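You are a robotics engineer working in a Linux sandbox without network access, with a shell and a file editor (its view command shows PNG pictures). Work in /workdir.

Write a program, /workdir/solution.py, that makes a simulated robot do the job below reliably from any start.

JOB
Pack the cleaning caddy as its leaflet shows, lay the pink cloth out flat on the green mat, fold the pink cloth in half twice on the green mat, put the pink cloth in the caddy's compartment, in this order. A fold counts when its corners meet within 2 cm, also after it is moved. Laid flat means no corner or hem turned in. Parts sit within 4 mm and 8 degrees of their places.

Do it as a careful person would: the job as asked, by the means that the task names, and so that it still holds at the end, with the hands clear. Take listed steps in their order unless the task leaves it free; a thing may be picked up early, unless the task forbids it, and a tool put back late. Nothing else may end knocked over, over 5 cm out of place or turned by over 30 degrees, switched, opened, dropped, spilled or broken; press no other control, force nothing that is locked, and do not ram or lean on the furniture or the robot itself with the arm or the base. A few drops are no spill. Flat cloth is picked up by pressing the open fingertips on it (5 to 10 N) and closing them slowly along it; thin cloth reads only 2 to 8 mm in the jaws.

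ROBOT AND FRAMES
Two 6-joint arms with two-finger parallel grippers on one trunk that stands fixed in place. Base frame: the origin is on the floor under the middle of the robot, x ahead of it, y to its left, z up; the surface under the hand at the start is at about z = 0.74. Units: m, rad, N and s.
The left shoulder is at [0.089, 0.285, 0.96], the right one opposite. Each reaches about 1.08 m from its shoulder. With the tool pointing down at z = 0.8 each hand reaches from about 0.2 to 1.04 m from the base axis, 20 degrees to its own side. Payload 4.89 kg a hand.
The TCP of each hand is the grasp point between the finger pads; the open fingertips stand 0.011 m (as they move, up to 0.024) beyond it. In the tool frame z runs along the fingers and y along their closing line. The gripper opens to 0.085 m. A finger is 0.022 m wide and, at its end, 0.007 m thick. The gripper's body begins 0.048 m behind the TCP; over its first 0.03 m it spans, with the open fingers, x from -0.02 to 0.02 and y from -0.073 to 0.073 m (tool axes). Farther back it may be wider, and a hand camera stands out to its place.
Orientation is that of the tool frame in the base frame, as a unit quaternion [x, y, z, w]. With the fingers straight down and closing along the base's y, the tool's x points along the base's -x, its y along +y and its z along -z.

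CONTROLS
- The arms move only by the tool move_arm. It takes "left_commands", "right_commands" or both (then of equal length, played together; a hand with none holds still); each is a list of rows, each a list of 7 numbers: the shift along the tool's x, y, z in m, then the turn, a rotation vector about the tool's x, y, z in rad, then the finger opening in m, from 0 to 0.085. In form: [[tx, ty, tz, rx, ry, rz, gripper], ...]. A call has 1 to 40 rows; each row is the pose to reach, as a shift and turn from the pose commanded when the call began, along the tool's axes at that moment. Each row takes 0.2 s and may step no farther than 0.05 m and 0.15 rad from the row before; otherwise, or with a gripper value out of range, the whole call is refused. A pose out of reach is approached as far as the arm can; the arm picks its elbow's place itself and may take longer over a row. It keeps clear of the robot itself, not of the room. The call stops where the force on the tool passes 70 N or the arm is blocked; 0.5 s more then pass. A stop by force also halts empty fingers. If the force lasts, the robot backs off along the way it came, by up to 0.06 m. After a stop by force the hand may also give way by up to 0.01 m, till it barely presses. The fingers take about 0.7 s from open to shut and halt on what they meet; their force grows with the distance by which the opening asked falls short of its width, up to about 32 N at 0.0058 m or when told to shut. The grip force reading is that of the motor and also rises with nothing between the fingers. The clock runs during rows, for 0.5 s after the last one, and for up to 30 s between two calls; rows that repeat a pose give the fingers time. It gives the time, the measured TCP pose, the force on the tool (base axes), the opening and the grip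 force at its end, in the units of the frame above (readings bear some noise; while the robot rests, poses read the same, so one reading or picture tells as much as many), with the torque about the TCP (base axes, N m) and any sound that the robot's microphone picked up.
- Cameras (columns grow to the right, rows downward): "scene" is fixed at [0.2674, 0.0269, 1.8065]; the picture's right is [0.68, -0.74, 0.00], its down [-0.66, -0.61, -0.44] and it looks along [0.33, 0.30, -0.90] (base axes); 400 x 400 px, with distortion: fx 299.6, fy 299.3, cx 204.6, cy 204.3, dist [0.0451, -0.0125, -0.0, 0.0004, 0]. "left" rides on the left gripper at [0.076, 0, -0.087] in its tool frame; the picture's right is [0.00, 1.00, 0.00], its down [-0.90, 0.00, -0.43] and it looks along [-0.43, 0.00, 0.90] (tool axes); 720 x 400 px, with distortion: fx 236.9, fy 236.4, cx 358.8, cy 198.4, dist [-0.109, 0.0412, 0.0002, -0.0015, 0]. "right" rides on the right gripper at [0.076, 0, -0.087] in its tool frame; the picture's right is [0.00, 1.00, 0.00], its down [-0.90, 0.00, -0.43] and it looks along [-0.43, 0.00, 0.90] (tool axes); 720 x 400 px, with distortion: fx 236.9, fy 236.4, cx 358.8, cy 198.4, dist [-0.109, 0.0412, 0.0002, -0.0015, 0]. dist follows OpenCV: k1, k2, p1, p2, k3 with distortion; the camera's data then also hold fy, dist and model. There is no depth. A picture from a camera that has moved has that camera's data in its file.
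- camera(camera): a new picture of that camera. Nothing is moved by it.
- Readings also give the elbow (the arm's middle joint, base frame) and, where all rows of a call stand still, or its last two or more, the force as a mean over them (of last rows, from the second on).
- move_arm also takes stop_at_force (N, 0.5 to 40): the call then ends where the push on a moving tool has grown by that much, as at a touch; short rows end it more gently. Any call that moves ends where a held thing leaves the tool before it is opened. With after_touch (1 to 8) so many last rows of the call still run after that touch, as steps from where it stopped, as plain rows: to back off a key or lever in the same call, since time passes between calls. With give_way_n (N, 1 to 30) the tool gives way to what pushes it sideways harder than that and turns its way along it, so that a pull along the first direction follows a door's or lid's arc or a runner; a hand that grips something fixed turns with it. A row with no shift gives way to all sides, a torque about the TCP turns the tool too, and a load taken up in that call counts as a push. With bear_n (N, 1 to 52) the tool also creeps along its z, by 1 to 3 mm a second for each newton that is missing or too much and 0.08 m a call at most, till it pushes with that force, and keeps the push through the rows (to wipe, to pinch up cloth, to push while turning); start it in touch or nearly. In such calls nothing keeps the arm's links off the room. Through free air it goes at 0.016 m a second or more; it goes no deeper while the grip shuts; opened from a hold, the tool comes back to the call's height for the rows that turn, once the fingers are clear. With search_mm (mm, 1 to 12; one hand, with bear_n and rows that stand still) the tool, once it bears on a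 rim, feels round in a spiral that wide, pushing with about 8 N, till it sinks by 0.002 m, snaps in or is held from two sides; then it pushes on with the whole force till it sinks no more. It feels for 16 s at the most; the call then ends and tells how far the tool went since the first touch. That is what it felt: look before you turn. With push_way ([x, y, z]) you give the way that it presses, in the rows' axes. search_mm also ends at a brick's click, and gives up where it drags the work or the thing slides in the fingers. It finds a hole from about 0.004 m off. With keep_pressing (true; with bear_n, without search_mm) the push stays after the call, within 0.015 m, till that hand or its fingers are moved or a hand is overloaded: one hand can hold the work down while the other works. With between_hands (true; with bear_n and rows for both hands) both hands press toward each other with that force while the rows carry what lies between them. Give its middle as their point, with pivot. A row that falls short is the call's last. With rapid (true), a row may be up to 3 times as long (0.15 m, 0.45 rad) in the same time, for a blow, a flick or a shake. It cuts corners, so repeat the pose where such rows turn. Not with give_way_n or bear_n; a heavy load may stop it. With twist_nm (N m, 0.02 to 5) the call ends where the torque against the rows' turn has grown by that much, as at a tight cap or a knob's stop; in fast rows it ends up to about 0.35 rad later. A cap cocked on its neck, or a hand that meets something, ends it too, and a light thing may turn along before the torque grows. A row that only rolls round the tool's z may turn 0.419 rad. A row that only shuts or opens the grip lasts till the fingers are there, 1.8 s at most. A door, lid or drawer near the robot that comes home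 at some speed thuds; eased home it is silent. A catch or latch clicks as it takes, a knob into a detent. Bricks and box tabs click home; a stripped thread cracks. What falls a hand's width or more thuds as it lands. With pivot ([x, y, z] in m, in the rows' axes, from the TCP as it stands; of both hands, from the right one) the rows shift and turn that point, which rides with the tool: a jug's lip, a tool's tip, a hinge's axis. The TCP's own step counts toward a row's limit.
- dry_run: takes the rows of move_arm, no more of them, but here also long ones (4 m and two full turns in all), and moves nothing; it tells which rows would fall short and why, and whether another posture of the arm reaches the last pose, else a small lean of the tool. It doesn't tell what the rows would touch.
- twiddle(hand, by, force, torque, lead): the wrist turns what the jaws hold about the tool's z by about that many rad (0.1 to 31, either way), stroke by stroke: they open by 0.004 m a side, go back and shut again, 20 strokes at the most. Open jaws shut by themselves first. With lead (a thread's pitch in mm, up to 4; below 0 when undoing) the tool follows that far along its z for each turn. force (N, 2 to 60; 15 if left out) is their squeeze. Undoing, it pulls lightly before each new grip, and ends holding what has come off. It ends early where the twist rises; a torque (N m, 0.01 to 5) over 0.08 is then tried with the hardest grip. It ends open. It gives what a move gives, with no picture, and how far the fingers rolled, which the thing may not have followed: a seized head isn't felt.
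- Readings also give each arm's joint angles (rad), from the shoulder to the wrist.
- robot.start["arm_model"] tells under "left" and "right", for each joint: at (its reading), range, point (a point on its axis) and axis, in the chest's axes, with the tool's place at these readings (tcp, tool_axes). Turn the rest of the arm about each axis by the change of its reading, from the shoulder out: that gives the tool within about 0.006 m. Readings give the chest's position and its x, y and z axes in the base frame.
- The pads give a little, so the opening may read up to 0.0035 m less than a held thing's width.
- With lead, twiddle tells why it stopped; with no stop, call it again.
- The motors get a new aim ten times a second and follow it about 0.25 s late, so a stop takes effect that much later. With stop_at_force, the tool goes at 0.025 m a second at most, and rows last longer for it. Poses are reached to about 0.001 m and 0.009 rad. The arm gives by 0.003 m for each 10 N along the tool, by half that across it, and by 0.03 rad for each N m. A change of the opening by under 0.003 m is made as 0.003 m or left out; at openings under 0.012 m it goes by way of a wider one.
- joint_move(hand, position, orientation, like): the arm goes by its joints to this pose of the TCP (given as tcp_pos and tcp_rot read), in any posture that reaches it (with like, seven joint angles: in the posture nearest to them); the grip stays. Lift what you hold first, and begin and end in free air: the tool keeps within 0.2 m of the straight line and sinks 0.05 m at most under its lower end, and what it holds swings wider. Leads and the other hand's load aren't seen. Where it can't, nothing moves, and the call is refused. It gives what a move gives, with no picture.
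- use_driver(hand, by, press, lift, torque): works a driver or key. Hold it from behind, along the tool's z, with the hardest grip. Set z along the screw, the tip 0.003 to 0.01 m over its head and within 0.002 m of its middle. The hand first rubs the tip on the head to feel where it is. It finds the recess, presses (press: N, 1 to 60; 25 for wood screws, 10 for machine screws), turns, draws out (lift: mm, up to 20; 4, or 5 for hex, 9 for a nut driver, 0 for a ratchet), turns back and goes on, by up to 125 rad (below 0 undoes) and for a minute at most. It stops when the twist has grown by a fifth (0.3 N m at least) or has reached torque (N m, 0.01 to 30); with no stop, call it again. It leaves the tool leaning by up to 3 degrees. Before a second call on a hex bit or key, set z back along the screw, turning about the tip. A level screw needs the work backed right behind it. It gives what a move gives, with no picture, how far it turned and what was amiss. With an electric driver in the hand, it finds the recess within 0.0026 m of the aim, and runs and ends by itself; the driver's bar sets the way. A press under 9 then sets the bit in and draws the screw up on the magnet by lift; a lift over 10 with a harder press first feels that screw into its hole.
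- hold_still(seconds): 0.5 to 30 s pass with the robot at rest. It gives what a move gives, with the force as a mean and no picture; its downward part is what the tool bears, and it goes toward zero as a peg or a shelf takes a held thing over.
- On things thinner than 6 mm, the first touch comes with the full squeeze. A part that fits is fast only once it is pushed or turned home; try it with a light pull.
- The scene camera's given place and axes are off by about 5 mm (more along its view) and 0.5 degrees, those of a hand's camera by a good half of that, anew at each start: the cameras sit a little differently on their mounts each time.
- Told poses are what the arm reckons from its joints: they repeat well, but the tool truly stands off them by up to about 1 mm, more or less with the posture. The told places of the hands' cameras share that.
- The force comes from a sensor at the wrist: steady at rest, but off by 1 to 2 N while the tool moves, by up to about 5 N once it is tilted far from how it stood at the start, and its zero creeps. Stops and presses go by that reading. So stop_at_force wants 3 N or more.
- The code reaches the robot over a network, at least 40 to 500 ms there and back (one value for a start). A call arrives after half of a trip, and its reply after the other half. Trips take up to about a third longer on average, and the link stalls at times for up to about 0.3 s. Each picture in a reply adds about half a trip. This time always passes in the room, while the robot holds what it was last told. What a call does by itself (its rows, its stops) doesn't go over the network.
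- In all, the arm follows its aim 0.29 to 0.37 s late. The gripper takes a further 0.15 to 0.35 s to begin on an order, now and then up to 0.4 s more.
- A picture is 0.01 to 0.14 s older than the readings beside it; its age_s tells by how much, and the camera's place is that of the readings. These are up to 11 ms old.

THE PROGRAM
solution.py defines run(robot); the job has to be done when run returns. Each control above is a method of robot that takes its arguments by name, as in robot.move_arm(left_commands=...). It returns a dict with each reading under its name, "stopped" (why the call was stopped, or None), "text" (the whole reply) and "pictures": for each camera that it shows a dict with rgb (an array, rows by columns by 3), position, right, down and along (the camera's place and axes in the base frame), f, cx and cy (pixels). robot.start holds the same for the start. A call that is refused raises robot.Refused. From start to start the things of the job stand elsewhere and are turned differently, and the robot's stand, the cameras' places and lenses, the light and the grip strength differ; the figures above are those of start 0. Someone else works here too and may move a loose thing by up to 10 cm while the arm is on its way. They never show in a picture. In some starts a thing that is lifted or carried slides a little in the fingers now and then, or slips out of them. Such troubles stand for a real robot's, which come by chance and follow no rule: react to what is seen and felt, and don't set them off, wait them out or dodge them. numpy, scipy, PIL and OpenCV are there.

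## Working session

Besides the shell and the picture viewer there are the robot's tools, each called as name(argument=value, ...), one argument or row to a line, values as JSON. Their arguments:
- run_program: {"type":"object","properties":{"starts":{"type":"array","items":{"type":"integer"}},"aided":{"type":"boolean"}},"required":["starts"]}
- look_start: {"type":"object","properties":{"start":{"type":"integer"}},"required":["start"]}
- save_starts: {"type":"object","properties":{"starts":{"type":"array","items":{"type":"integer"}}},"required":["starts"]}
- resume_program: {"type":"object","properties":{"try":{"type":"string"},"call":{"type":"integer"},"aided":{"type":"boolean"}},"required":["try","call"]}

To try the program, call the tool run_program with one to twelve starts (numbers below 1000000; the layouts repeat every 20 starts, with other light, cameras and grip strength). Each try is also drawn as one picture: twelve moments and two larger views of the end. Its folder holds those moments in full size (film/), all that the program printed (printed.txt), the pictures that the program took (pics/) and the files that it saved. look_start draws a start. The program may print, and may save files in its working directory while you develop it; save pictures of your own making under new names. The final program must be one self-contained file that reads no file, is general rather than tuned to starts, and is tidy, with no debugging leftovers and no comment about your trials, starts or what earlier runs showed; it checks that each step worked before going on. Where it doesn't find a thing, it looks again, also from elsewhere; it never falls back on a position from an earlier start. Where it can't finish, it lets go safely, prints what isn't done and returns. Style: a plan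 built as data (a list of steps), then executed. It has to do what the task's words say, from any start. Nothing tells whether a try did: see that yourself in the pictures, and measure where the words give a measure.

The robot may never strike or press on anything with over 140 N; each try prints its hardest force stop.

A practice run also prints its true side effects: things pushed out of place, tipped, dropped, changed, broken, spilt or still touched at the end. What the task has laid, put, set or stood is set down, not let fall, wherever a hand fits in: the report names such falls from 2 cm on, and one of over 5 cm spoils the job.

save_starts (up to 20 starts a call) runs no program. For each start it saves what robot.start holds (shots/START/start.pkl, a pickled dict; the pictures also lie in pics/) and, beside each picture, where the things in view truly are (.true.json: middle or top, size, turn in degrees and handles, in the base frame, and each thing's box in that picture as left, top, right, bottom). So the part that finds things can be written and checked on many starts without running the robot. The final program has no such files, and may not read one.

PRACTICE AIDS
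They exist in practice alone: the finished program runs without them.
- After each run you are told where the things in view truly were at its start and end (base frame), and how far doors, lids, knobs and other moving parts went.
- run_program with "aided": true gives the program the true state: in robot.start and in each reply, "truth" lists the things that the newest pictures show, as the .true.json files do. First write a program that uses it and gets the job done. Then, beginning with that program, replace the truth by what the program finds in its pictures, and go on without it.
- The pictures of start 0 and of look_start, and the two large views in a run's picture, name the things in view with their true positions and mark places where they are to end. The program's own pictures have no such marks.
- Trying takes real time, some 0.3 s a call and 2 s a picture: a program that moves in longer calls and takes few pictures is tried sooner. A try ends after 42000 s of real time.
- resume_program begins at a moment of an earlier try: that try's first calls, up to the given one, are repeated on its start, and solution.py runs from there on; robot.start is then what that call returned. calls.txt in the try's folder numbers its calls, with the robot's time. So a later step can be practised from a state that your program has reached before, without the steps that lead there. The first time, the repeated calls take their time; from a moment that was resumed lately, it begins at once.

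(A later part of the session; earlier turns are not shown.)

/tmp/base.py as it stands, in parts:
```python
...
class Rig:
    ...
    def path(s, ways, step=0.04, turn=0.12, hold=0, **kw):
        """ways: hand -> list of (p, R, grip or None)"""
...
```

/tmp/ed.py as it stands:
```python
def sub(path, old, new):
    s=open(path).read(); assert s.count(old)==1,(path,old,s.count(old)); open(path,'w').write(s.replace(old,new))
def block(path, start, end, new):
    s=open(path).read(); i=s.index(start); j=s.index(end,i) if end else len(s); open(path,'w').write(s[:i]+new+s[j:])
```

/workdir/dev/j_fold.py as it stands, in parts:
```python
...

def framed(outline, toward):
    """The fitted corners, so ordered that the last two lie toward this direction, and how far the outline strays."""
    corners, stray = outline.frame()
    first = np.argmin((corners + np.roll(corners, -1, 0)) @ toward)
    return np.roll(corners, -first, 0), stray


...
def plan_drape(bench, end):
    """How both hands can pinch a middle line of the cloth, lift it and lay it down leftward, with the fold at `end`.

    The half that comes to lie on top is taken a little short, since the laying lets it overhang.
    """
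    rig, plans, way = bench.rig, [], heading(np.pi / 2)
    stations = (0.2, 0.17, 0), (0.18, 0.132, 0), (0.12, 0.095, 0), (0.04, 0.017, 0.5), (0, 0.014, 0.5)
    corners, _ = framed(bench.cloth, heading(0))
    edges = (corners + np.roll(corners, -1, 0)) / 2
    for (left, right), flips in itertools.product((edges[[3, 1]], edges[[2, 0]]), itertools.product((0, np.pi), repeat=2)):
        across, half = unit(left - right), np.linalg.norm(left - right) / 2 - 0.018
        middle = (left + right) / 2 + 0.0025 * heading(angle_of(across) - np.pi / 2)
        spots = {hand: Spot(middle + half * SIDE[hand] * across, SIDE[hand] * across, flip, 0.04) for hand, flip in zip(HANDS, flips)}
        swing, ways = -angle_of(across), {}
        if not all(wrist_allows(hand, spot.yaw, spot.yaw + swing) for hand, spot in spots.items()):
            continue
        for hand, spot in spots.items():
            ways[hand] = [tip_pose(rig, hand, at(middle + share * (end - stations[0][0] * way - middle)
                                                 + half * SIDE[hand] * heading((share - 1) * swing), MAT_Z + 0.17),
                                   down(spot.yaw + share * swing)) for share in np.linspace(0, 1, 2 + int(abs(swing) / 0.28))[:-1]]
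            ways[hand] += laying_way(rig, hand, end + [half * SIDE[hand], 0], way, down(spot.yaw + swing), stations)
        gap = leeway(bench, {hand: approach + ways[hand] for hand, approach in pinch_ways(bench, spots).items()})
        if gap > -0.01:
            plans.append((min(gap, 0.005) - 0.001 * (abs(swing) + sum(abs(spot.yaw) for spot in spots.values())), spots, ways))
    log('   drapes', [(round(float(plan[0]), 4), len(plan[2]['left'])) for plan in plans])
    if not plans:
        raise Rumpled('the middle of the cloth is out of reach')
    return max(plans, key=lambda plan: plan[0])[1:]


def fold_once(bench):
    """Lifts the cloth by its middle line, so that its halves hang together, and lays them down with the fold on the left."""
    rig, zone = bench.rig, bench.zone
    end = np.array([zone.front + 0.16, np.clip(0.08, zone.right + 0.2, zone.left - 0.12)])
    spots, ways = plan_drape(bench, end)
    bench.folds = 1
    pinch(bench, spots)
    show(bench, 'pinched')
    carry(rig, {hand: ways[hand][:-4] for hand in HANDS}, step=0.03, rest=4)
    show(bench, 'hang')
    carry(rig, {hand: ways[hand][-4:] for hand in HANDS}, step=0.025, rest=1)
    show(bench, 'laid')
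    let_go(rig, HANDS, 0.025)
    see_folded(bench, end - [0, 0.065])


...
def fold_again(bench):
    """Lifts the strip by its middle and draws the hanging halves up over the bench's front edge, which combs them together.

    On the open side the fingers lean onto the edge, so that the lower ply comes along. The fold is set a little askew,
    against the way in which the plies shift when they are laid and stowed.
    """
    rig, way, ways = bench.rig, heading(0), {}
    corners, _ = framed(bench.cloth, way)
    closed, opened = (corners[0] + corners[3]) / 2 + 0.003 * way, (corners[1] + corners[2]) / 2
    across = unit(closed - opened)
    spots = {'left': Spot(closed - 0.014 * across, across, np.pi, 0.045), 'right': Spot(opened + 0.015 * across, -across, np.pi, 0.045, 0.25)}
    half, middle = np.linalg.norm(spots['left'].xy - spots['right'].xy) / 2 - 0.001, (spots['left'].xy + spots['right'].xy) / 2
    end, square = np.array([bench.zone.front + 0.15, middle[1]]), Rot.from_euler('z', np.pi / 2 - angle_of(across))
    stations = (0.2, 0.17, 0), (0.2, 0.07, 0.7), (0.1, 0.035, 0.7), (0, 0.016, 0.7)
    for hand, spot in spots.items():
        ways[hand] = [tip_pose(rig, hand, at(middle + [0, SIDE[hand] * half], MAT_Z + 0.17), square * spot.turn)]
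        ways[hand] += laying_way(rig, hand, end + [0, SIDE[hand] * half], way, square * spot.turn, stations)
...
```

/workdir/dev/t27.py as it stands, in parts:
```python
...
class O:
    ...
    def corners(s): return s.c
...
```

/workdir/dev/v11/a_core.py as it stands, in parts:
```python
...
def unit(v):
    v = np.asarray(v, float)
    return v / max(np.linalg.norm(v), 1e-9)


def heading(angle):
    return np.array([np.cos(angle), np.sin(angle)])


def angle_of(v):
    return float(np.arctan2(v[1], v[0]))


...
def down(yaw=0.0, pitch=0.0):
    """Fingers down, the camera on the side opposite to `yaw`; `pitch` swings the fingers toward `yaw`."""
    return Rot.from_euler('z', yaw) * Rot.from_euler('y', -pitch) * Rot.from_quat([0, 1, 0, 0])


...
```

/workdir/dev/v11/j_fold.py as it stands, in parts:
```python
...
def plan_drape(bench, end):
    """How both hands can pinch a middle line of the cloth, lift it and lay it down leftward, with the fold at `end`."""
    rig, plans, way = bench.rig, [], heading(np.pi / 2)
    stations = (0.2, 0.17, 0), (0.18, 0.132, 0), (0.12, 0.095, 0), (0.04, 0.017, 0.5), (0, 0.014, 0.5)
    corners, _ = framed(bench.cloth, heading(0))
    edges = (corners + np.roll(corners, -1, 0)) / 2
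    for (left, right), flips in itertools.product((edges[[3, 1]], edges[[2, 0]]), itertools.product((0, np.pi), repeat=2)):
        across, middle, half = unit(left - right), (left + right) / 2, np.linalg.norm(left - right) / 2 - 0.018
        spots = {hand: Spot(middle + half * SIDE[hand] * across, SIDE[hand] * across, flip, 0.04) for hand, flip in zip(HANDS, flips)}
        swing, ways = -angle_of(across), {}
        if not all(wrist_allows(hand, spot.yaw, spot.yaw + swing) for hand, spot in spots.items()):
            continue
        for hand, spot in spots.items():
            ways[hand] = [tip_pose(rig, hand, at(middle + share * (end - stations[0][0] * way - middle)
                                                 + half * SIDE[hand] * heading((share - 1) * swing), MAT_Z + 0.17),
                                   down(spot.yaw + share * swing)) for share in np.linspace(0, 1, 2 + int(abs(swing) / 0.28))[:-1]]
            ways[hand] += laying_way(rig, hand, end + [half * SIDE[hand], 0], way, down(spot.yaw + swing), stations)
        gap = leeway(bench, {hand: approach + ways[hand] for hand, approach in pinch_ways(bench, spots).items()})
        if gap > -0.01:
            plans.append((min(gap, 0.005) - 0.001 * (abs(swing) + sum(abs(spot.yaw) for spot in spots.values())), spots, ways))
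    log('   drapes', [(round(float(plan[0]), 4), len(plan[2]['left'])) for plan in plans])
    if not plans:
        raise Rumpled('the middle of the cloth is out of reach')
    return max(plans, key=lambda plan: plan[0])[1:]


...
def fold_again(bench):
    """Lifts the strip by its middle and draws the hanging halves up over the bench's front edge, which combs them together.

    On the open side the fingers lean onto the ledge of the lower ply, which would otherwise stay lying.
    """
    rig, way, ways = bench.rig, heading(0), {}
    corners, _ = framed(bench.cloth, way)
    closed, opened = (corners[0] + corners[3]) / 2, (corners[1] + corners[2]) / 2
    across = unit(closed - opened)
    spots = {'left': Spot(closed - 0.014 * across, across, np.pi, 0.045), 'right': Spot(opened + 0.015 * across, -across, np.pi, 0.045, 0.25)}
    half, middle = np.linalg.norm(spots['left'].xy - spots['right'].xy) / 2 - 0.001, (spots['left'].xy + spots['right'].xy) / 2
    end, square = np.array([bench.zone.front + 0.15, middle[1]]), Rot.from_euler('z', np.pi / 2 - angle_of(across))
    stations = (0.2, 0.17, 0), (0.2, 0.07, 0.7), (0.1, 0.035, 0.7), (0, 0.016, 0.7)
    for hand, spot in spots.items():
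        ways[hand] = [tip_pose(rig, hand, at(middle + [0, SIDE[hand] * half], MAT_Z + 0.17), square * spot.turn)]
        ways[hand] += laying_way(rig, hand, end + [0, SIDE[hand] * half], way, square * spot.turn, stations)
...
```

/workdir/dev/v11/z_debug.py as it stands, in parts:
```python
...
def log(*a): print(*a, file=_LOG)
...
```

```bash
cd /workdir; grep -n "" runs/049_start615/log.txt | sed -n '392,$p' | cut -c1-230 | head -60; cat runs/049_start615/printed.txt; cat dev/f_bench.py; cat dev/b_room.py
```

```text
Could not pack the grease pot: stopped in row 4 (left hand): the held thing left the tool; the commanded pose is now the measured one.
Could not pack the grease pot: stopped in row 15 (left hand): the held thing left the tool; the commanded pose is now the measured one.
Could not pack the solder tube: stopped in row 12 (left hand): the held thing left the tool; the commanded pose is now the measured one.
Could not pack the solder tube: stopped in row 5 (left hand): the held thing left the tool; the commanded pose is now the measured one.
Could not pack the solder tube: the fingers have missed the solder tube.
Could not pack the solder tube: the solder tube has slipped from the fingers.
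Not done: pack the solder tube; find room for the cloth; lay the cloth out flat; fold the cloth in half; fold the cloth in half again; put the cloth in the compartment.


# ---------------------------------------------------------------- knowing the bench

PARKED = {'left': (0.42, 0.32, 1.1), 'right': (0.45, -0.3, 1.05)}

# Lookouts: the TCP's shift from the mat's front left corner, its height, yaw and pitch.
LOOKOUTS = (((0.1, -0.28), 1.1, 0.0, 0.1), ((0.12, -0.48), 1.08, 0.0, 0.0), ((0.2, -0.3), 1.06, -1.3, -0.4),
            ((0.15, -0.45), 1.06, 1.2, 0.0), ((0.05, -0.18), 1.04, -0.4, -0.1))

# Close views of the caddy from all sides, by which the camera is calibrated: the same, from the caddy's middle.
CLOSE_VIEWS = (((0.0, 0.0), 0.9, 0.0, 0.0), ((-0.02, 0.02), 0.9, -1.57, -0.6), ((-0.08, 0.0), 0.92, -2.5, -0.2),
               ((-0.04, -0.02), 0.92, 1.2, 0.1))

# Close views of an item that may have fallen: the same, from its place.
PEEKS = (((0.02, 0.0), 0.9, 0.0, 0.0), ((0.0, -0.11), 0.9, 0.0, 0.0), ((-0.08, 0.0), 0.9, 0.0, 0.25), ((0.0, 0.11), 0.9, 0.0, 0.0),
         ((0.0, -0.02), 0.88, -1.57, -0.65), ((-0.03, -0.08), 0.92, 1.2, 0.1), ((-0.07, -0.05), 0.88, -2.1, -0.6),
         ((0.03, -0.17), 0.9, 0.0, 0.0), ((-0.12, -0.1), 0.94, 0.5, 0.3), ((-0.08, -0.17), 0.9, 0.0, 0.25))


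class Bench:
    """What the robot has seen of the bench."""

    def __init__(self, rig):
        self.rig = rig
        self.mount = Rot.identity(), np.zeros(3)
        self.mat_rgb = self.corner = self.room = self.zone = self.view = self.cloth = self.spots = None
        self.packed, self.tried, self.let_go_at, self.folds = set(), set(), {}, 0

    @property
    def caddy(self):
        return self.room.things['caddy']

    def look(self):
        rig = self.rig
        data = rig.robot.camera(camera='left')['pictures']['left']
        view = View(data, rig.position('left'), rig.turn('left'), rig.width('left'), self.mat_rgb)
        remount(view, *self.mount)
        self.mat_rgb = view.mat_rgb
        return view

    def views(self, origin, lookouts, load=None):
        """Yields a view from each of the lookouts that the left hand can get to."""
        for shift, z, yaw, pitch in lookouts:
            position, turn, opening = at(origin + shift, z), down(yaw, pitch), OPEN if load is None else self.rig.grip['left']
            if room_for(self.rig, self.room, 'left', position, turn, opening, load).min() < -0.002:
                continue
            try:
                travel(self.rig, self.room, 'left', position, turn, opening, load)
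            except NoWay:
                continue
            yield self.look()

    def within_reach(self, xy):
        return self.corner[0] - 0.05 < xy[0] < self.room.boards_x + 0.04 and self.corner[1] - 0.82 < xy[1] < self.corner[1] + 0.04

    def note_items(self, view, but=None):
        """Notes the loose items that this view shows and returns their names."""
        seen = {item.name: spot_item(view, item, self.within_reach) for item in ITEMS if item.name not in self.packed | {but}}
        seen = {name: shape for name, shape in seen.items() if shape is not None}
        self.room.things.update(seen)
        return set(seen)

    def hidden(self, view, name):
        """Whether another item stands between the camera and this one."""
        shape = self.room.things[name]
        sight = np.linspace(view.position, shape.middle, 40)
        return any(self.room.things[item.name].distance(sight).min() < 0.006
                   for item in ITEMS if item.name != name and item.name in self.room.things)

    def note_caddy(self, view, anywhere=False):
        """Notes the caddy's place if this view shows it: near where it was or, in a wide view, anywhere."""
        rough = spot_caddy(view) if anywhere else self.caddy
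        caddy = rough and fit_caddy([view], rough)
        if caddy:
            self.room.things['caddy'] = caddy
            self.room.things.update({item.name: self.seat_of(item) for item in ITEMS if item.name in self.packed})
        return bool(caddy)

    def seat_of(self, item):
        return shape_of(item, at(self.caddy.place(item.well), Caddy.FLOOR_Z))

    def find_caddy(self, load=None):
        if not any(self.note_caddy(view, anywhere=True) for view in self.views(self.corner, LOOKOUTS, load)):
            raise Trouble('the caddy is not to be seen')

    def find_items(self, names):
        missing = set(names)
        for view in self.views(self.corner, LOOKOUTS if missing else ()):
            missing -= self.note_items(view)
            if not missing:
                break
        return missing

    def find_fallen(self, item):
        """Notes the pose of an item that may have fallen over, or into the caddy."""
        self.room.things.pop(item.name, None)
        for view in itertools.chain(self.views(self.corner, LOOKOUTS), self.views(self.caddy.middle, CLOSE_VIEWS)):
            self.note_items(view, but=item.name)
            for near in [xy for _, xy in patches_of(view, item) if self.within_reach(xy)][:2]:
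                shape = spot_fallen(list(itertools.islice(self.views(near, PEEKS), 3)), item, near)
                note_fallen(self, item, shape)
                if shape:
                    self.room.things[item.name] = shape
                    return
        raise Trouble('the %s is not to be seen' % item.name)


def survey(bench):
    """Finds the mat, the caddy and the items, and calibrates the camera on the caddy."""
    rig = bench.rig
    for shift, pitch in (((0, 0, 0), 0.25), ((-0.04, -0.1, 0.06), 0.15), ((0.06, 0.0, 0.08), 0.05)):
        rig.follow({'left': [(np.add(PARKED['left'], shift), down(0, pitch), OPEN)], 'right': [(PARKED['right'], down(), OPEN)]})
        view = bench.look()
        bounds = mat_bounds(view)
        if bounds:
            break
    else:
        raise Trouble('the mat is not to be seen')
    bench.corner = np.array(bounds[:2])
    bench.room = Room(bounds[1] + 0.021, bounds[2] - 0.03)
    bench.note_items(view)
    bench.find_caddy()
    bench.room.boards_x = max(bench.room.boards_x, bench.caddy.middle[0] + Caddy.HALF[0] + 0.01)
    bench.find_items(item.name for item in ITEMS if item.name not in bench.room.things)
    fitted = fit_caddy(list(bench.views(bench.caddy.middle, CLOSE_VIEWS)), bench.caddy, calibrate=True)
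    if not fitted:
        raise Trouble('the caddy is not where it was seen')
    bench.room.things['caddy'], bench.mount = fitted


# ---------------------------------------------------------------- the room

class Cylinder:
    """A round thing: the middle of its foot, its axis, radius and length."""

    def __init__(self, foot, axis, radius, length):
        self.foot, self.axis, self.radius, self.length = np.asarray(foot, float), unit(axis), radius, length
        self.middle = self.foot + self.axis * length / 2

    def distance(self, points):
        along = (points - self.foot) @ self.axis
        radial = np.linalg.norm(points - self.foot - along[..., None] * self.axis, axis=-1) - self.radius
        axial = np.abs(along - self.length / 2) - self.length / 2
        return np.hypot(np.maximum(radial, 0), np.maximum(axial, 0)) + np.minimum(np.maximum(radial, axial), 0)


class Caddy:
    """The caddy's place: its own x runs from the front to the back, its y toward the wells."""

    HALF = np.array([0.103, 0.165])
    RIM_Z, FOAM_Z, FLOOR_Z = MAT_Z + 0.03, MAT_Z + 0.03, MAT_Z + 0.005
    COMPARTMENT, COMPARTMENT_HALF = np.array([0.0, -0.062]), 0.099

    def __init__(self, middle, yaw):
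        self.middle, self.yaw = np.asarray(middle, float), yaw

    def place(self, own):
        own = np.asarray(own, float)
        return self.middle + own[..., :1] * heading(self.yaw) + own[..., 1:2] * heading(self.yaw + np.pi / 2)

    def own(self, xy):
        return (xy[..., :2] - self.middle) @ np.array([heading(self.yaw), heading(self.yaw + np.pi / 2)]).T

    def distance(self, points):
        outside = np.concatenate([np.abs(self.own(points)) - self.HALF, points[..., 2:] - self.RIM_Z], -1)
        hollow = np.minimum(self.COMPARTMENT_HALF - np.abs(self.own(points) - self.COMPARTMENT).max(-1), points[..., 2] - self.FLOOR_Z + 0.004)
        return np.maximum(np.linalg.norm(np.maximum(outside, 0), axis=-1) + np.minimum(outside.max(-1), 0), hollow)


class Room:
    """What the arms have to keep clear of."""

    def __init__(self, wall_y, boards_x):
        self.wall_y, self.boards_x = wall_y, boards_x
        self.things = {}

    def clearance(self, centres, radii, skip=()):
        """The least gap between the balls of each pose and the room."""
        x, y, z = np.moveaxis(centres, -1, 0)
        gaps = [self.wall_y - 0.012 - y, z - MAT_Z + 0.004,
                np.maximum(0.95 * (self.boards_x - x) + 0.3 * (z - MAT_Z), z - MAT_Z - 0.28)]
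        gaps += [thing.distance(centres) for name, thing in self.things.items() if name not in skip]
        return (np.min(gaps, axis=0) - radii).min(-1)


def body_balls(rig, hand, positions, turns, opening, load=None):
    """The balls of the hand, its load and its arm at these poses, and whether each pose is reached."""
    angles, reached = rig.arms[hand].solve(positions, turns)
    own, radii = hand_balls(opening)
    if load is not None:
        own, radii = np.r_[own, load[0]], np.r_[radii, load[1]]
    centres = np.atleast_2d(positions)[:, None] + own @ np.swapaxes(turns.as_matrix(), -1, -2)
    links, link_radii = rig.arms[hand].link_balls(angles)
    return np.concatenate([centres, links], 1), np.r_[radii, link_radii + 0.015], reached


def room_for(rig, room, hand, positions, turns, opening, load=None, skip=()):
    """The clearance at each of these poses; a pose out of reach has none."""
    centres, radii, reached = body_balls(rig, hand, positions, turns, opening, load)
    return np.where(reached, room.clearance(centres, radii, skip), -1.0)


def travel(rig, room, hand, position, turn, opening=None, load=None, sink=0.0):
    """Takes the hand to a pose by the simplest clear way: level, higher up, farther from the wall, or aslant.

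    The arm must also be able to `sink` so far from there.
    """
    here, position = rig.position(hand), np.asarray(position, float)
    width = rig.grip[hand] if opening is None else max(opening, rig.grip[hand])
    ways, options = [], []
    for aside, rise in itertools.product((0, 0.08, 0.16, 0.25), (0, 0.04, 0.09, 0.15)):
        level, limit = max(here[2], position[2]) + rise, max(here[1], position[1]) - aside
        ways.append([(at(here, level), None), ((here[0], min(here[1], limit), level), None),
                     ((position[0], min(position[1], limit), level), turn), (at(position, level), turn), (position, turn)])
    ways += [[(here + rise * UP, None), (here + [-back, 0, rise + back], None), (position, turn)] for rise in (0.04, 0) for back in (0, 0.08)]
    for way in ways:
        way = [(p, r, opening) for i, (p, r) in enumerate(way)
               if i == 2 or np.linalg.norm(np.subtract(p, way[i - 1][0] if i else here)) > 1e-3]
        poses = rig.trace({hand: way}, step=0.02)[hand]
        gaps = room_for(rig, room, hand, np.array([p for p, _, _ in poses]), Rot.concatenate([r for _, r, _ in poses]), width, load)
        options.append((gaps[1:].min() - min(0.012, max(gaps[0], -0.02) - 0.002, max(gaps[-1], -0.012) - 0.002), way))
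        if options[-1][0] >= 0:
            break
    margin, way = max(options, key=lambda option: option[0])
    if margin < -0.008 or rig.meets_itself(hand, way + [(position - sink * UP, None, None)]):
        raise NoWay('no clear way for the %s hand' % hand)
    stopped = rig.follow({hand: way})
    if stopped:
        raise Trouble(stopped)
```

```bash
cd /workdir; cat dev/d_items.py; cat dev/f1.py
```

```text
# ---------------------------------------------------------------- seeing the things to pack

Item = namedtuple('Item', 'name well paint grips bands')
Item.radius = property(lambda item: max(radius for _, radius, _ in item.bands))
Item.height = property(lambda item: item.bands[-1][0])
COLOURED, PLAIN = 1, 2

# As the leaflet shows them: the well's place in the caddy, the colour (hue, spread, least saturation),
# the heights to grip at and the shape (top, radius and look of each band, from the foot up).
ITEMS = (
    Item('alcohol bottle', (0.066, 0.130), (215, 20, 0.36), (0.058,),
         ((0.008, 0.0165, PLAIN), (0.063, 0.017, COLOURED), (0.07, 0.0165, PLAIN), (0.083, 0.009, COLOURED),
          (0.098, 0.003, COLOURED))),
    Item('contact cleaner can', (0.066, 0.072), (2, 13, 0.36), (0.07, 0.085),
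         ((0.079, 0.0185, COLOURED), (0.081, 0.019, PLAIN), (0.103, 0.0163, COLOURED))),
    Item('swab tube', (0.0, 0.130), (126, 12, 0.26), (0.065, 0.08),
         ((0.005, 0.014, PLAIN), (0.073, 0.0147, COLOURED), (0.079, 0.015, PLAIN), (0.089, 0.016, COLOURED))),
    Item('flux pen', (0.0, 0.072), (50, 13, 0.36), (0.075, 0.1),
         ((0.011, 0.0085, PLAIN), (0.091, 0.0085, COLOURED), (0.118, 0.006, PLAIN))),
    Item('grease pot', (-0.066, 0.130), (268, 22, 0.2), (0.055,),
         ((0.004, 0.0205, PLAIN), (0.033, 0.0205, COLOURED), (0.039, 0.0205, PLAIN), (0.049, 0.022, COLOURED))),
    Item('solder tube', (-0.066, 0.072), (26, 11, 0.36), (0.065, 0.08),
         ((0.005, 0.0105, PLAIN), (0.071, 0.011, COLOURED), (0.077, 0.011, PLAIN), (0.086, 0.0115, COLOURED))),
)


def shape_of(item, foot, axis=UP):
    return Cylinder(foot, axis, item.radius, item.height)


class Matcher:
    """Compares the outline that an item would have in some pose with a view."""

    def __init__(self, view, item, around):
        self.view, self.item = view, item
        paint = view.paint(*item.paint)
        rims = np.concatenate(self.rims(around))
        size = np.array(paint.shape[::-1])
        margin = 0.35 * np.ptp(np.clip(rims, 0, size), axis=0).max() + 8
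        self.low = np.clip(rims.min(0) - margin, 0, size - 2).astype(int)
        high = np.clip(rims.max(0) + margin, self.low + 2, size).astype(int)
        self.zoom = int(np.clip(360 / (high - self.low).max(), 1, 6))

        def crop(layer):
            return cv2.resize(layer[self.low[1]:high[1], self.low[0]:high[0]].astype(np.float32), None, fx=self.zoom, fy=self.zoom)

        mat = (1 - paint) * view.mat()
        other = 1 - paint - mat
        self.clear, self.paint = crop(view.clear), crop(paint * view.clear)
        self.worth = {COLOURED: crop((paint - mat - 0.25 * other) * view.clear),
                      PLAIN: crop((0.4 * other - mat - 0.4 * paint) * view.clear)}

    def rims(self, shape):
        """The pixels of the lower and upper rim of each band."""
        first = unit(np.cross(shape.axis, [0.6, 0.7, 0.3]))
        angles = np.linspace(0, 2 * np.pi, 24, endpoint=False)[:, None]
        ring = np.cos(angles) * first + np.sin(angles) * np.cross(shape.axis, first)
        bottoms = (0,) + tuple(band[0] for band in self.item.bands)
        return self.view.project([np.concatenate([shape.foot + z * shape.axis + radius * ring for z in (bottom, top)])
                                  for bottom, (top, radius, _) in zip(bottoms, self.item.bands)])

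    def looks(self, shape):
        """Which band's look each pixel would show, the nearer bands drawn over the farther."""
        drawn = np.zeros(self.clear.shape, np.uint8)
        eye = (self.view.position - shape.foot) @ shape.axis
        for (top, _, look), rim in sorted(zip(self.item.bands, self.rims(shape)), key=lambda pair: -abs(eye - pair[0][0])):
            corners = np.clip(((rim - self.low + 0.5) * self.zoom - 0.5) * 16, -1e6, 1e6).astype(np.int32)
            cv2.fillConvexPoly(drawn, cv2.convexHull(corners), look, cv2.LINE_8, 4)
        return drawn

    def score(self, shape):
        drawn = self.looks(shape)
        return float(sum(worth[drawn == look].sum() for look, worth in self.worth.items())) / self.zoom ** 2

    def agreement(self, shape):
        """How well the item's colour in the view and in the drawing overlap, from 0 to 1."""
        drawn = self.looks(shape) == COLOURED
        return float(self.paint[drawn].sum() / (self.clear[drawn].sum() + self.paint[~drawn].sum() + 20 * self.zoom ** 2))


def best_pose(views, item, posed, count, step=0.008, finest=0.0003):
    """The shape posed(p) that fits the views best, after its score; p holds `count` lengths that begin at zero."""
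    matchers = [Matcher(view, item, posed(np.zeros(count))) for view in views]

    def score(p):
        return sum(matcher.score(posed(p)) for matcher in matchers)

    moves = np.array([move for move in itertools.product((-1, 0, 1), repeat=count) if 0 < np.count_nonzero(move) < 3])
    best, top = np.zeros(count), score(np.zeros(count))
    for _ in range(40):
        scores = [score(best + step * move) for move in moves]
        if max(scores) > top:
            best, top = best + step * moves[np.argmax(scores)], max(scores)
        elif step > finest:
            step /= 2
        else:
            break
    return top, posed(best)


def agreement(view, item, shape):
    return Matcher(view, item, shape).agreement(shape)


def refit(view, item, shape, step=0.008):
    """How well the item fits the view when standing near this place, and where it stands then."""
    _, fitted = best_pose([view], item, lambda p: shape_of(item, shape.foot + at(p, 0)), 2, step)
    return agreement(view, item, fitted), fitted


def patches_of(view, item):
    """The largest patches of the item's colour: each one's middle pixel, and where on the bench that is, roughly."""
    patches = cv2.morphologyEx((view.paint(*item.paint) * view.clear > 0.6).astype(np.uint8), cv2.MORPH_CLOSE, np.ones((5, 5)))
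    _, _, stats, middles = cv2.connectedComponentsWithStats(cv2.morphologyEx(patches, cv2.MORPH_OPEN, np.ones((3, 3))))
    for index in 1 + np.argsort(-stats[1:, cv2.CC_STAT_AREA])[:4]:
        xy = view.on_level(middles[index], MAT_Z + item.height / 2)[0]
        scale = view.focal[0] / np.linalg.norm(at(xy, MAT_Z + item.height / 2) - view.position)
        if stats[index, cv2.CC_STAT_AREA] > (0.009 * scale) ** 2:
            yield middles[index], xy


def spot_item(view, item, on_bench):
    """The item's shape if this view shows it standing on the mat, else None."""
    best = (0.5, None)
    for _, xy in patches_of(view, item):
        if on_bench(xy) and best[0] <= 0.75:
            best = max(best, refit(view, item, shape_of(item, at(xy, MAT_Z))), key=lambda pair: pair[0])
    return best[1]


def tumbled(item, middle, axis):
    """Shapes near this one, shifted by three lengths and tipped by two more if they are given."""
    first = unit(np.cross(axis, [0.6, 0.7, 0.3]))
    tips = np.array([first, np.cross(axis, first)]) * 2 / item.height

    def posed(p):
        tipped = unit(axis + p[3:] @ tips[:len(p) - 3])
        return shape_of(item, middle + p[:3] - tipped * item.height / 2, tipped)
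    return posed


def spot_fallen(views, item, near):
    """The item's shape, however it rests, from close views of the place `near`; None if they do not show it."""
    sights = [(view, next((pixel for pixel, xy in patches_of(view, item) if np.linalg.norm(xy - near) < 0.09), None)) for view in views]
    views, rays = [view for view, pixel in sights if pixel is not None], [view.rays(pixel)[0] for view, pixel in sights if pixel is not None]
    if len(views) < 2:
        return None
    across = [np.eye(3) - np.outer(unit(ray), unit(ray)) for ray in rays]
    middle = np.linalg.solve(sum(across), sum(matrix @ view.position for matrix, view in zip(across, views)))
    axes = [UP] + [at(heading(angle), 0) for angle in np.arange(8) * np.pi / 8]
    _, shape = max((best_pose(views, item, tumbled(item, middle, axis), 3, finest=0.004) for axis in axes), key=lambda fit: fit[0])
    _, shape = best_pose(views, item, tumbled(item, shape.middle, shape.axis), 5, finest=0.002)
    fits = [best_pose(views, item, tumbled(item, shape.middle + slide * shape.axis, end * shape.axis), 5, 0.002)
            for end in (1, -1) for slide in (-0.012, 0, 0.012)]
    log('   fits', [round(fit[0]) for fit in fits])
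    _, shape = max(fits, key=lambda fit: fit[0])
    if shape.axis[2] > 0.97 or abs(shape.axis[2]) * item.height < 0.008:
        _, shape = best_pose(views, item, tumbled(item, shape.middle, UP if shape.axis[2] > 0.5 else unit(at(shape.axis, 0))), 3, 0.001)
    log('   agreements', [round(agreement(view, item, shape), 2) for view in views])
    return shape if max(agreement(view, item, shape) for view in views) > 0.55 else None
import sys,re,ast,numpy as np
for d in sys.argv[1:]:
    L=open(d+'/log.txt').read().split('\n'); c=None
    for i,l in enumerate(L):
        m=re.match(r'   TRUE seen \d+ (\[\[.*\]\])',l)
        if m: c=np.array(ast.literal_eval(m.group(1)))*1000
        if l=='== fold the cloth in half':
            S=L[i:i+40]; order=np.argsort(c[:,1]); R=sorted(order[:2],key=lambda i:c[i,0]); Lf=sorted(order[2:],key=lambda i:c[i,0])
            p=[x for x in S if 'bear_n=7' in x][0]; far,near=[np.array(ast.literal_eval(x))*1000 for x in re.findall(r'[lr](\[[^\]]*\])',p)]
            w=[x.split(' w ')[1][:6] for x in S[:12] if 'PINCH' in x]
            a,b=(c[R[0]]+c[Lf[0]])/2,(c[R[1]]+c[Lf[1]])/2; u=(b-a)[:2]/np.linalg.norm((b-a)[:2]); off=[u[0]*(q-a)[1]-u[1]*(q-a)[0] for q in (near,far)]
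            g=lambda k:np.array(ast.literal_eval(re.search(r'(\[\[.*\]\])',[x for x in S if 'TRUE '+k in x][0]).group(1)))*1000
            P,H,A=g('pinched'),g('hang'),g('laid'); f=lambda X,j:' '.join('%3d'%round(X[Lf[k],j]-X[R[k],j]) for k in (0,1))
            print(d[-3:],'off %5.1f %5.1f'%tuple(off),'w',[int(float(x)*1e4) for x in w[::-1]],'drawn L',(c-P)[Lf,1].round(),'R',(P-c)[R,1].round(),'| hang zL',(H[Lf,2]-740).round(),'zR',(H[R,2]-740).round(),'dy',f(H,1),'| laid dy',f(A,1))
```

```bash
cd /workdir; for s in 602 607 609 610 614; do echo $s; grep -B4 -m1 "^== fold the cloth in half$" runs/049_start$s/log.txt | cut -c1-250; python3 - <<E
import re
t=0
for l in open('runs/049_start$s/log.txt'):
    if l.startswith('== fold the cloth in half'): break
    m=re.search(r'\((\d+)s\)',l)
    if m: t+=int(m.group(1))
print('real min',t/60)
E
done; ls runs/049_start615; nproc; cat dev/r13.py; ls -d runs/04[0-9]*| tr '\n' ' '
```

```text
602
#227 t=517.5 l[0.6417, 0.0319, 1.1125] F[0.0, 0.0, 0.9] w0.0852 r[0.416, -0.3074, 1.0603] F[0.1, -0.4, -0.4] w0.0852  (5s)
#228 pic left
   TRUE seen 14 [[0.746, 0.187, 0.743], [0.458, 0.172, 0.753], [0.457, -0.114, 0.741], [0.742, -0.105, 0.741]] 01 289 23 285 03 292 12 286 02 417 13 397 open 0.99
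   flat? sides [0.29  0.293 0.286 0.294] stray 0.005 area 0.974 [0.03  0.023 0.034 0.012]
== fold the cloth in half
real min 47.86666666666667
607
#252 t=687.3 l[0.6939, 0.0826, 1.1129] F[1.3, -0.6, 0.4] w0.0847 r[0.4203, -0.2569, 1.0604] F[-0.3, 0.7, -0.3] w0.0851  (4s)
#253 pic left
   TRUE seen 20 [[0.519, 0.23, 0.741], [0.522, -0.064, 0.744], [0.813, -0.058, 0.743], [0.81, 0.236, 0.741]] 01 294 23 294 03 291 12 291 02 412 13 416 open 0.99
   flat? sides [0.292 0.295 0.293 0.294] stray 0.005 area 0.993 [0.018 0.012 0.015 0.014]
== fold the cloth in half
real min 72.11666666666666
609
#288 t=715.9 l[0.5915, 0.1298, 1.1127] F[0.5, -0.7, 0.1] w0.0852 r[0.3673, -0.2109, 1.0599] F[0.5, -0.1, 0.3] w0.0849  (4s)
#289 pic left
   TRUE seen 36 [[0.451, 0.283, 0.741], [0.741, 0.284, 0.746], [0.744, -0.008, 0.743], [0.455, -0.008, 0.742]] 01 290 23 289 03 291 12 292 02 413 13 409 open 0.98
   flat? sides [0.295 0.293 0.291 0.294] stray 0.005 area 0.995 [0.016 0.02  0.017 0.015]
== fold the cloth in half
real min 71.25
610
#350 t=947.4 l[0.5443, -0.0208, 1.1126] F[0.1, -0.2, -0.6] w0.0848 r[0.3185, -0.3595, 1.0597] F[-0.3, 0.1, -0.7] w0.0852  (3s)
#351 pic left
   TRUE seen 41 [[0.332, 0.123, 0.736], [0.373, -0.166, 0.749], [0.662, -0.128, 0.741], [0.616, 0.158, 0.741]] 01 292 23 290 03 286 12 292 02 415 13 405 open 0.99
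   flat? sides [0.291 0.295 0.291 0.292] stray 0.007 area 0.986 [0.019 0.021 0.021 0.026]
== fold the cloth in half
real min 74.25
614
#329 t=868.4 l[0.539, 0.1319, 1.1129] F[-0.3, -0.4, -0.6] w0.0853 r[0.3139, -0.2071, 1.0595] F[-0.1, -0.3, -0.1] w0.0850  (4s)
#330 pic left
   TRUE seen 26 [[0.388, -0.022, 0.741], [0.386, 0.267, 0.756], [0.675, 0.279, 0.741], [0.68, -0.012, 0.742]] 01 289 23 291 03 292 12 290 02 416 13 406 open 0.99
   flat? sides [0.295 0.293 0.294 0.289] stray 0.006 area 0.988 [0.021 0.015 0.024 0.02 ]
== fold the cloth in half
real min 88.81666666666666
calls.txt
film
film.png
log.txt
pics
printed.txt
solution.py
2

def run(robot):
    import pickle
    rig = Rig(robot); rng = np.random.default_rng(0); out = []
    t0 = time.time()
    while len(out) < 260 and time.time() - t0 < 420:
        p = np.array([rng.uniform(0.38, 0.8), rng.uniform(0.1, 0.62), rng.uniform(0.78, 1.05)])
        lean = rng.uniform(0.3, 1.15); turn = Rot.from_rotvec(lean * at(heading(rng.uniform(-np.pi, np.pi)), 0)) * down(rng.uniform(-2.6, 2.6))
        angles, ok = rig.arms['left'].solve(p, turn)
        if not ok[0]: continue
        way = rig.trace({'left': [(p, turn, None)]}, step=0.05, spin=0.15)['left']
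        if not rig.arms['left'].solve(np.array([w[0] for w in way]), Rot.concatenate([w[1] for w in way]))[1].all(): continue
        o, b = way[0][0], way[0][1].inv()
        rows = [[*b.apply(q - o), *(b * r).as_rotvec(), g] for q, r, g in way[1:]]
        if len(rows) > 40: continue
        try: r = robot.dry_run(left_commands=np.array(rows).tolist())
        except robot.Refused as e: print('refused', e); continue
        if len(out) < 3: print({k: v for k, v in r.items() if k != 'pictures'})
        out.append(([(w[0], w[1].as_quat()) for w in way], r['text']))
    pickle.dump(out, open('dry.pkl', 'wb')); print(len(out), time.time() - t0)
runs/040_start301 runs/041_start301 runs/042_start301 runs/043_start301 runs/044_start301 runs/045_start301 runs/046_start301 runs/047_start0 runs/048_start500 runs/048_start503 runs/048_start504 runs/048_start505 runs/048_start506 runs/048_start507 runs/048_start509 runs/048_start510 runs/048_start511 runs/048_start512 runs/048_start513 runs/048_start518 runs/049_start601 runs/049_start602 runs/049_start603 runs/049_start607 runs/049_start608 runs/049_start609 runs/049_start610 runs/049_start614 runs/049_start615 runs/049_start616 runs/049_start617 runs/049_start619 
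```

```bash
cd /workdir; mkdir -p dev/v12; cp dev/[a-k]_*.py dev/z_debug.py dev/v12/; python3 - <<'E'
import sys; sys.path.insert(0,'dev')
from ed import sub
p='dev/j_fold.py'
sub(p,'''def framed(outline, toward):''','''# The stations of the first fold: the hanging hems graze the mat and are swept back before any weight comes on them.
DRAPING = (0.28, 0.17, 0), (0.27, 0.143, 0), (0.19, 0.118, 0), (0.12, 0.085, 0), (0.03, 0.017, 0.5), (0, 0.014, 0.5)


def framed(outline, toward):''')
sub(p,'''    """How both hands can pinch a middle line of the cloth, lift it and lay it down leftward, with the fold at `end`.

    The half that comes to lie on top is taken a little short, since the laying lets it overhang.
    """
''','''    """How both hands can pinch a middle line of the cloth, lift it and lay it down leftward, with the fold at `end`."""
''')
sub(p,'''    stations = (0.2, 0.17, 0), (0.18, 0.132, 0), (0.12, 0.095, 0), (0.04, 0.017, 0.5), (0, 0.014, 0.5)
''','')
sub(p,'''        across, half = unit(left - right), np.linalg.norm(left - right) / 2 - 0.018
        middle = (left + right) / 2 + 0.0025 * heading(angle_of(across) - np.pi / 2)
''','''        middle, across, half = (left + right) / 2, unit(left - right), np.linalg.norm(left - right) / 2 - 0.018
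''')
sub(p,'end - stations[0][0] * way','end - DRAPING[0][0] * way')
sub(p,'down(spot.yaw + swing), stations)','down(spot.yaw + swing), DRAPING)')
sub(p,'zone.right + 0.2, zone.left - 0.12','zone.right + 0.3, zone.left - 0.12')
sub(p,'ways[hand][:-4]','ways[hand][:1 - len(DRAPING)]')
sub(p,'ways[hand][-4:]','ways[hand][1 - len(DRAPING):]')
sub(p,'''    On the open side the fingers lean onto the edge, so that the lower ply comes along. The fold is set a little askew,
    against the way in which the plies shift when they are laid and stowed.
''','''    On the open side the fingers lean onto the edge, so that the lower ply comes along.
''')
sub(p,'(corners[0] + corners[3]) / 2 + 0.003 * way,','(corners[0] + corners[3]) / 2,')
E
grep "^zone" runs/049_start6{02,09,10}/log.txt; sed -n '/^== fold the cloth in half$/,/^== put/p' runs/049_start609/log.txt | cut -c1-250; cat dev/t27.py; cat dev/mk.sh; cat dev/r12.py
```

```text
runs/049_start602/log.txt:zone {'front': np.float64(0.45599999999999996), 'back': np.float64(0.852), 'right': np.float64(-0.2076302445250201), 'left': np.float64(0.2703697554749799), 'middle': array([0.636     , 0.03136976])}
runs/049_start609/log.txt:zone {'front': np.float64(0.40599999999999997), 'back': np.float64(0.816), 'right': np.float64(-0.1100556848406661), 'left': np.float64(0.3679443151593339), 'middle': array([0.586     , 0.12894432])}
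runs/049_start610/log.txt:zone {'front': np.float64(0.358), 'back': np.float64(0.768), 'right': np.float64(-0.25956687004845647), 'left': np.float64(0.21843312995154351), 'middle': array([ 0.538     , -0.02056687])}
== fold the cloth in half
   drapes [(0.0003, 11), (0.005, 6)]
#290 t=720.3 l[0.727, 0.1369, 0.7698] F[0.0, -0.6, 1.5] w0.0408 r[0.4699, 0.1355, 0.768] F[0.4, 0.4, 0.9] w0.0405  (7s)
#291 t=728.9 l[0.7283, 0.1371, 0.7655] F[-0.7, 0.7, 7.3] M[-0.01, -0.09, 0.0] w0.0027 r[0.4699, 0.1361, 0.7661] F[0.4, 1.0, 6.8] M[-0.02, 0.09, -0.02] w0.0027 bear_n=7  (55s)
   PINCH left try 0 open 0.040 w 0.0027 corner 1 129mm
   PINCH right try 0 open 0.040 w 0.0027 corner 3 130mm
   TRUE pinched [[0.45, 0.266, 0.741], [0.743, 0.266, 0.745], [0.748, 0.007, 0.744], [0.455, 0.007, 0.742]] 01 293 23 293 03 259 12 259 02 395 13 387 open 0.88
#292 t=733.5 l[0.6952, -0.1093, 0.9328] F[0.1, 0.0, 0.7] w0.0027 r[0.4367, -0.1094, 0.9327] F[0.7, 0.3, 0.1] w0.0027  (37s)
   TRUE hang [[0.421, -0.087, 0.778], [0.711, -0.092, 0.781], [0.714, -0.102, 0.775], [0.422, -0.112, 0.775]] 01 290 23 292 03 25 12 12 02 293 13 290 open 0.1
#293 t=736.8 l[0.6956, 0.1015, 0.776] F[-0.7, -1.2, 0.7] w0.0027 r[0.4381, 0.1014, 0.7758] F[0.0, -0.2, -0.1] w0.0027  (29s)
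   TRUE laid [[0.42, -0.012, 0.741], [0.708, -0.023, 0.741], [0.715, -0.041, 0.751], [0.422, -0.041, 0.744]] 01 288 23 293 03 29 12 22 02 297 13 287 open 0.48
#294 t=738.4 l[0.6957, 0.1013, 0.7759] F[-1.0, -1.1, 1.0] w0.0249 r[0.4382, 0.1013, 0.7758] F[0.4, 0.1, -0.2] w0.0249  (9s)
#295 t=740.4 l[0.6954, 0.1352, 0.8377] F[-1.0, -0.6, 0.4] w0.0249 r[0.4391, 0.134, 0.8367] F[0.1, 0.6, -0.3] w0.0249  (6s)
   part [0.031]
#296 t=745.3 l[0.5661, -0.036, 0.923] F[-0.1, -0.6, 0.5] w0.0852 r[0.3666, -0.2103, 1.06] F[0.3, 0.1, 0.7] w0.0852  (7s)
#297 pic left
   TRUE seen 37 [[0.42, -0.012, 0.741], [0.708, -0.023, 0.741], [0.715, -0.041, 0.751], [0.422, -0.041, 0.744]] 01 288 23 293 03 29 12 22 02 297 13 287 open 0.5
   folded? sides [0.1454 0.3025 0.1473 0.2968] stray 0.0040
== fold the cloth in half again
   drapes 0.00995847190739729
   part [0.024]
#298 t=750.8 l[0.5412, 0.088, 0.8611] F[0.1, -0.1, 0.3] w0.0453 r[0.5398, -0.0333, 0.8641] F[-0.4, 0.3, 0.9] w0.0453  (8s)
#299 t=752.4 l[0.5713, 0.0898, 0.7691] F[0.1, -0.5, 0.7] w0.0453 r[0.5699, -0.0326, 0.7706] F[0.0, 0.8, 1.1] w0.0453  (3s)
#300 t=761.0 l[0.5712, 0.0894, 0.7656] F[-1.9, -0.4, 12.1] M[-0.02, 0.04, -0.01] w0.0048 r[0.5714, -0.0297, 0.7676] F[-1.2, 1.2, 13.0] M[-0.15, -0.08, -0.02] w0.0048 bear_n=12  (80s)
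   PINCH left try 0 open 0.045 w 0.0048 corner 0 166mm
   PINCH right try 0 open 0.045 w 0.0048 corner 2 128mm
   TRUE pinched [[0.438, -0.011, 0.741], [0.702, -0.016, 0.741], [0.698, -0.043, 0.746], [0.441, -0.041, 0.744]] 01 264 23 257 03 30 12 28 02 262 13 262 open 0.45
#301 t=763.1 l[0.5705, 0.0881, 0.9295] F[0.1, -1.8, 0.2] w0.0048 r[0.5701, -0.0329, 0.9283] F[-0.2, 1.6, 0.4] w0.0048  (22s)
   TRUE lifted [[0.565, -0.02, 0.77], [0.571, -0.025, 0.772], [0.589, -0.042, 0.778], [0.55, -0.034, 0.78]] 01 8 23 40 03 23 12 25 02 34 13 24 open 0.08
#302 t=767.1 l[0.3722, 0.0879, 0.8275] F[0.3, -0.8, 0.2] w0.0045 r[0.3715, -0.0336, 0.8275] F[-0.7, 4.4, 1.2] w0.0045  (37s)
   TRUE hang [[0.34, -0.021, 0.676], [0.343, -0.025, 0.675], [0.361, -0.042, 0.678], [0.33, -0.044, 0.691]] 01 5 23 34 03 29 12 25 02 30 13 28 open 0.08
#303 t=770.1 l[0.572, 0.0897, 0.7745] F[-0.5, -2.7, -0.3] w0.0045 r[0.5718, -0.0321, 0.7733] F[-0.8, 5.6, 2.1] w0.0045  (32s)
   TRUE laid [[0.425, -0.006, 0.748], [0.429, -0.016, 0.748], [0.434, -0.047, 0.741], [0.43, -0.039, 0.746]] 01 11 23 10 03 33 12 32 02 43 13 23 open 0.24
#304 t=771.7 l[0.5716, 0.0897, 0.7745] F[0.0, 0.2, 0.1] w0.0252 r[0.5711, -0.0327, 0.7734] F[-0.8, 2.8, 2.0] w0.0255  (13s)
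#305 t=772.9 l[0.6167, 0.089, 0.828] F[-0.3, 0.1, -0.3] w0.0252 r[0.6149, -0.0504, 0.8254] F[-1.0, 2.9, 1.3] w0.0255  (6s)
   part [0.08]
#306 t=777.5 l[0.5583, 0.0306, 0.9224] F[-0.1, -0.1, 0.3] w0.0852 r[0.3672, -0.2098, 1.0609] F[0.1, 0.7, 0.1] w0.0852  (7s)
#307 pic left
   TRUE seen 38 [[0.425, -0.006, 0.749], [0.428, -0.016, 0.749], [0.433, -0.047, 0.741], [0.429, -0.039, 0.747]] 01 10 23 11 03 33 12 32 02 43 13 23 open 0.26
   folded? sides [0.148  0.1521 0.1454 0.1494] stray 0.0099
   best hand left gap 0.004 [-0.72 -0.7 ]
   part [0.028]
#308 t=781.0 l[0.4553, -0.014, 0.7789] F[-0.4, -0.9, 0.7] w0.0144 r[0.3659, -0.2094, 1.061] F[0.2, 0.7, 0.4] w0.0852  (6s)
#309 t=782.4 l[0.4386, -0.0323, 0.7778] F[0.2, 0.2, 1.0] w0.0144  (7s)
#310 t=785.7 l[0.4379, -0.0312, 0.7692] F[-1.3, 0.0, 6.8] M[0.17, -0.1, 0.03] w0.0144 bear_n=7  (17s)
   TRUE worked [[0.425, -0.007, 0.743], [0.428, -0.016, 0.742], [0.433, -0.048, 0.741], [0.429, -0.04, 0.742]] 01 10 23 9 03 33 12 32 02 42 13 24 open 0.26
#311 t=787.1 l[0.4376, -0.0308, 0.7924] F[0.3, -0.6, 0.2] w0.0144  (7s)
== put the cloth in the compartment
import sys; sys.path.insert(0,'/workdir/dev')
import t15; from t15 import *
out=[]
t15.log=lambda *a: out.append(' '.join(str(x) for x in a)) if any(k in str(a[0]) for k in ('drapes','part','best')) else None
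for n in ('show','note_pinch','film','note_hang'): setattr(t15,n,lambda *a:None)
class O:
    def __init__(s,mid,hx,hy,yaw=0):
        s.c=np.array(mid)+(np.array([[-1,-1],[1,-1],[1,1],[-1,1]])*[hx,hy])@np.array([heading(yaw),heading(yaw+np.pi/2)]); s.middle=np.array(mid); s.line=s.c
    def frame(s): return s.c,0.0
    def corners(s): return s.c
for ox,oy in [(0,0),(-.05,-.05),(0,.05),(.1,.1),(.1,.05),(.05,.05),(-.05,.1),(-.1,-.05),(0,-.05),(-.1,.1),(-.05,0),(-.1,.05)]:
    f=Fake([0.5,0.1,1.1]); bench=setup_at(f,ox,oy); out.clear()
    bench.find_caddy=lambda *a: None
    bench.cloth=O(bench.zone.middle,0.148,0.148,0.1)
    def see(bench,above=None,height=0.3,z=0,yaw=0.0):
        turn=down(yaw,-0.15); tcp=at(above,MAT_Z+height)-turn.apply(CAMERA)
        part_hands(bench,{'left':[tip_pose(bench.rig,'left',tcp+turn.apply(UP)*tip_reach(OPEN),turn,OPEN)],'right':[aside(bench,'right')]})
        return O(above,0.148/bench.folds,0.074)
    t15.see_cloth=see
    oc=t15.carry
    def carry2(rig,ways,**k):
        g=leeway(bench,ways)
        if g<0.003: out.append('carry %.3f'%g)
        oc(rig,ways,**k)
    t15.carry=carry2
    for st in (fold_once,fold_again,stow):
        out.append('|'+st.__name__)
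        try: st(bench)
        except Trouble as e: out.append('TROUBLE %s'%e)
    t15.carry=oc
    print((ox,oy),' '.join(o.strip() for o in out))
#!/bin/bash
cd /workdir/dev; cat a_core.py b_room.py c_sight.py d_items.py f_bench.py g_pack.py "$@" > ../solution.py; python3 -m pyflakes ../solution.py 2>/dev/null || python3 -m py_compile ../solution.py
def run(robot):
    robot = Spy(robot); bench = setup_at(robot, 0, 0); rig = bench.rig
    log('BEGIN', time.strftime('%H:%M:%S'), TRIAL)
    bench.cloth = see_cloth(bench); flatness(bench.cloth)
    for step in (fold_once, fold_again):
        try: log('==', step.__name__); step(bench)
        except Trouble as e: log('TROUBLE', e); print('TROUBLE', step.__name__, e); break
    show(bench, 'END'); log('FINISH', time.strftime('%H:%M:%S'))
```

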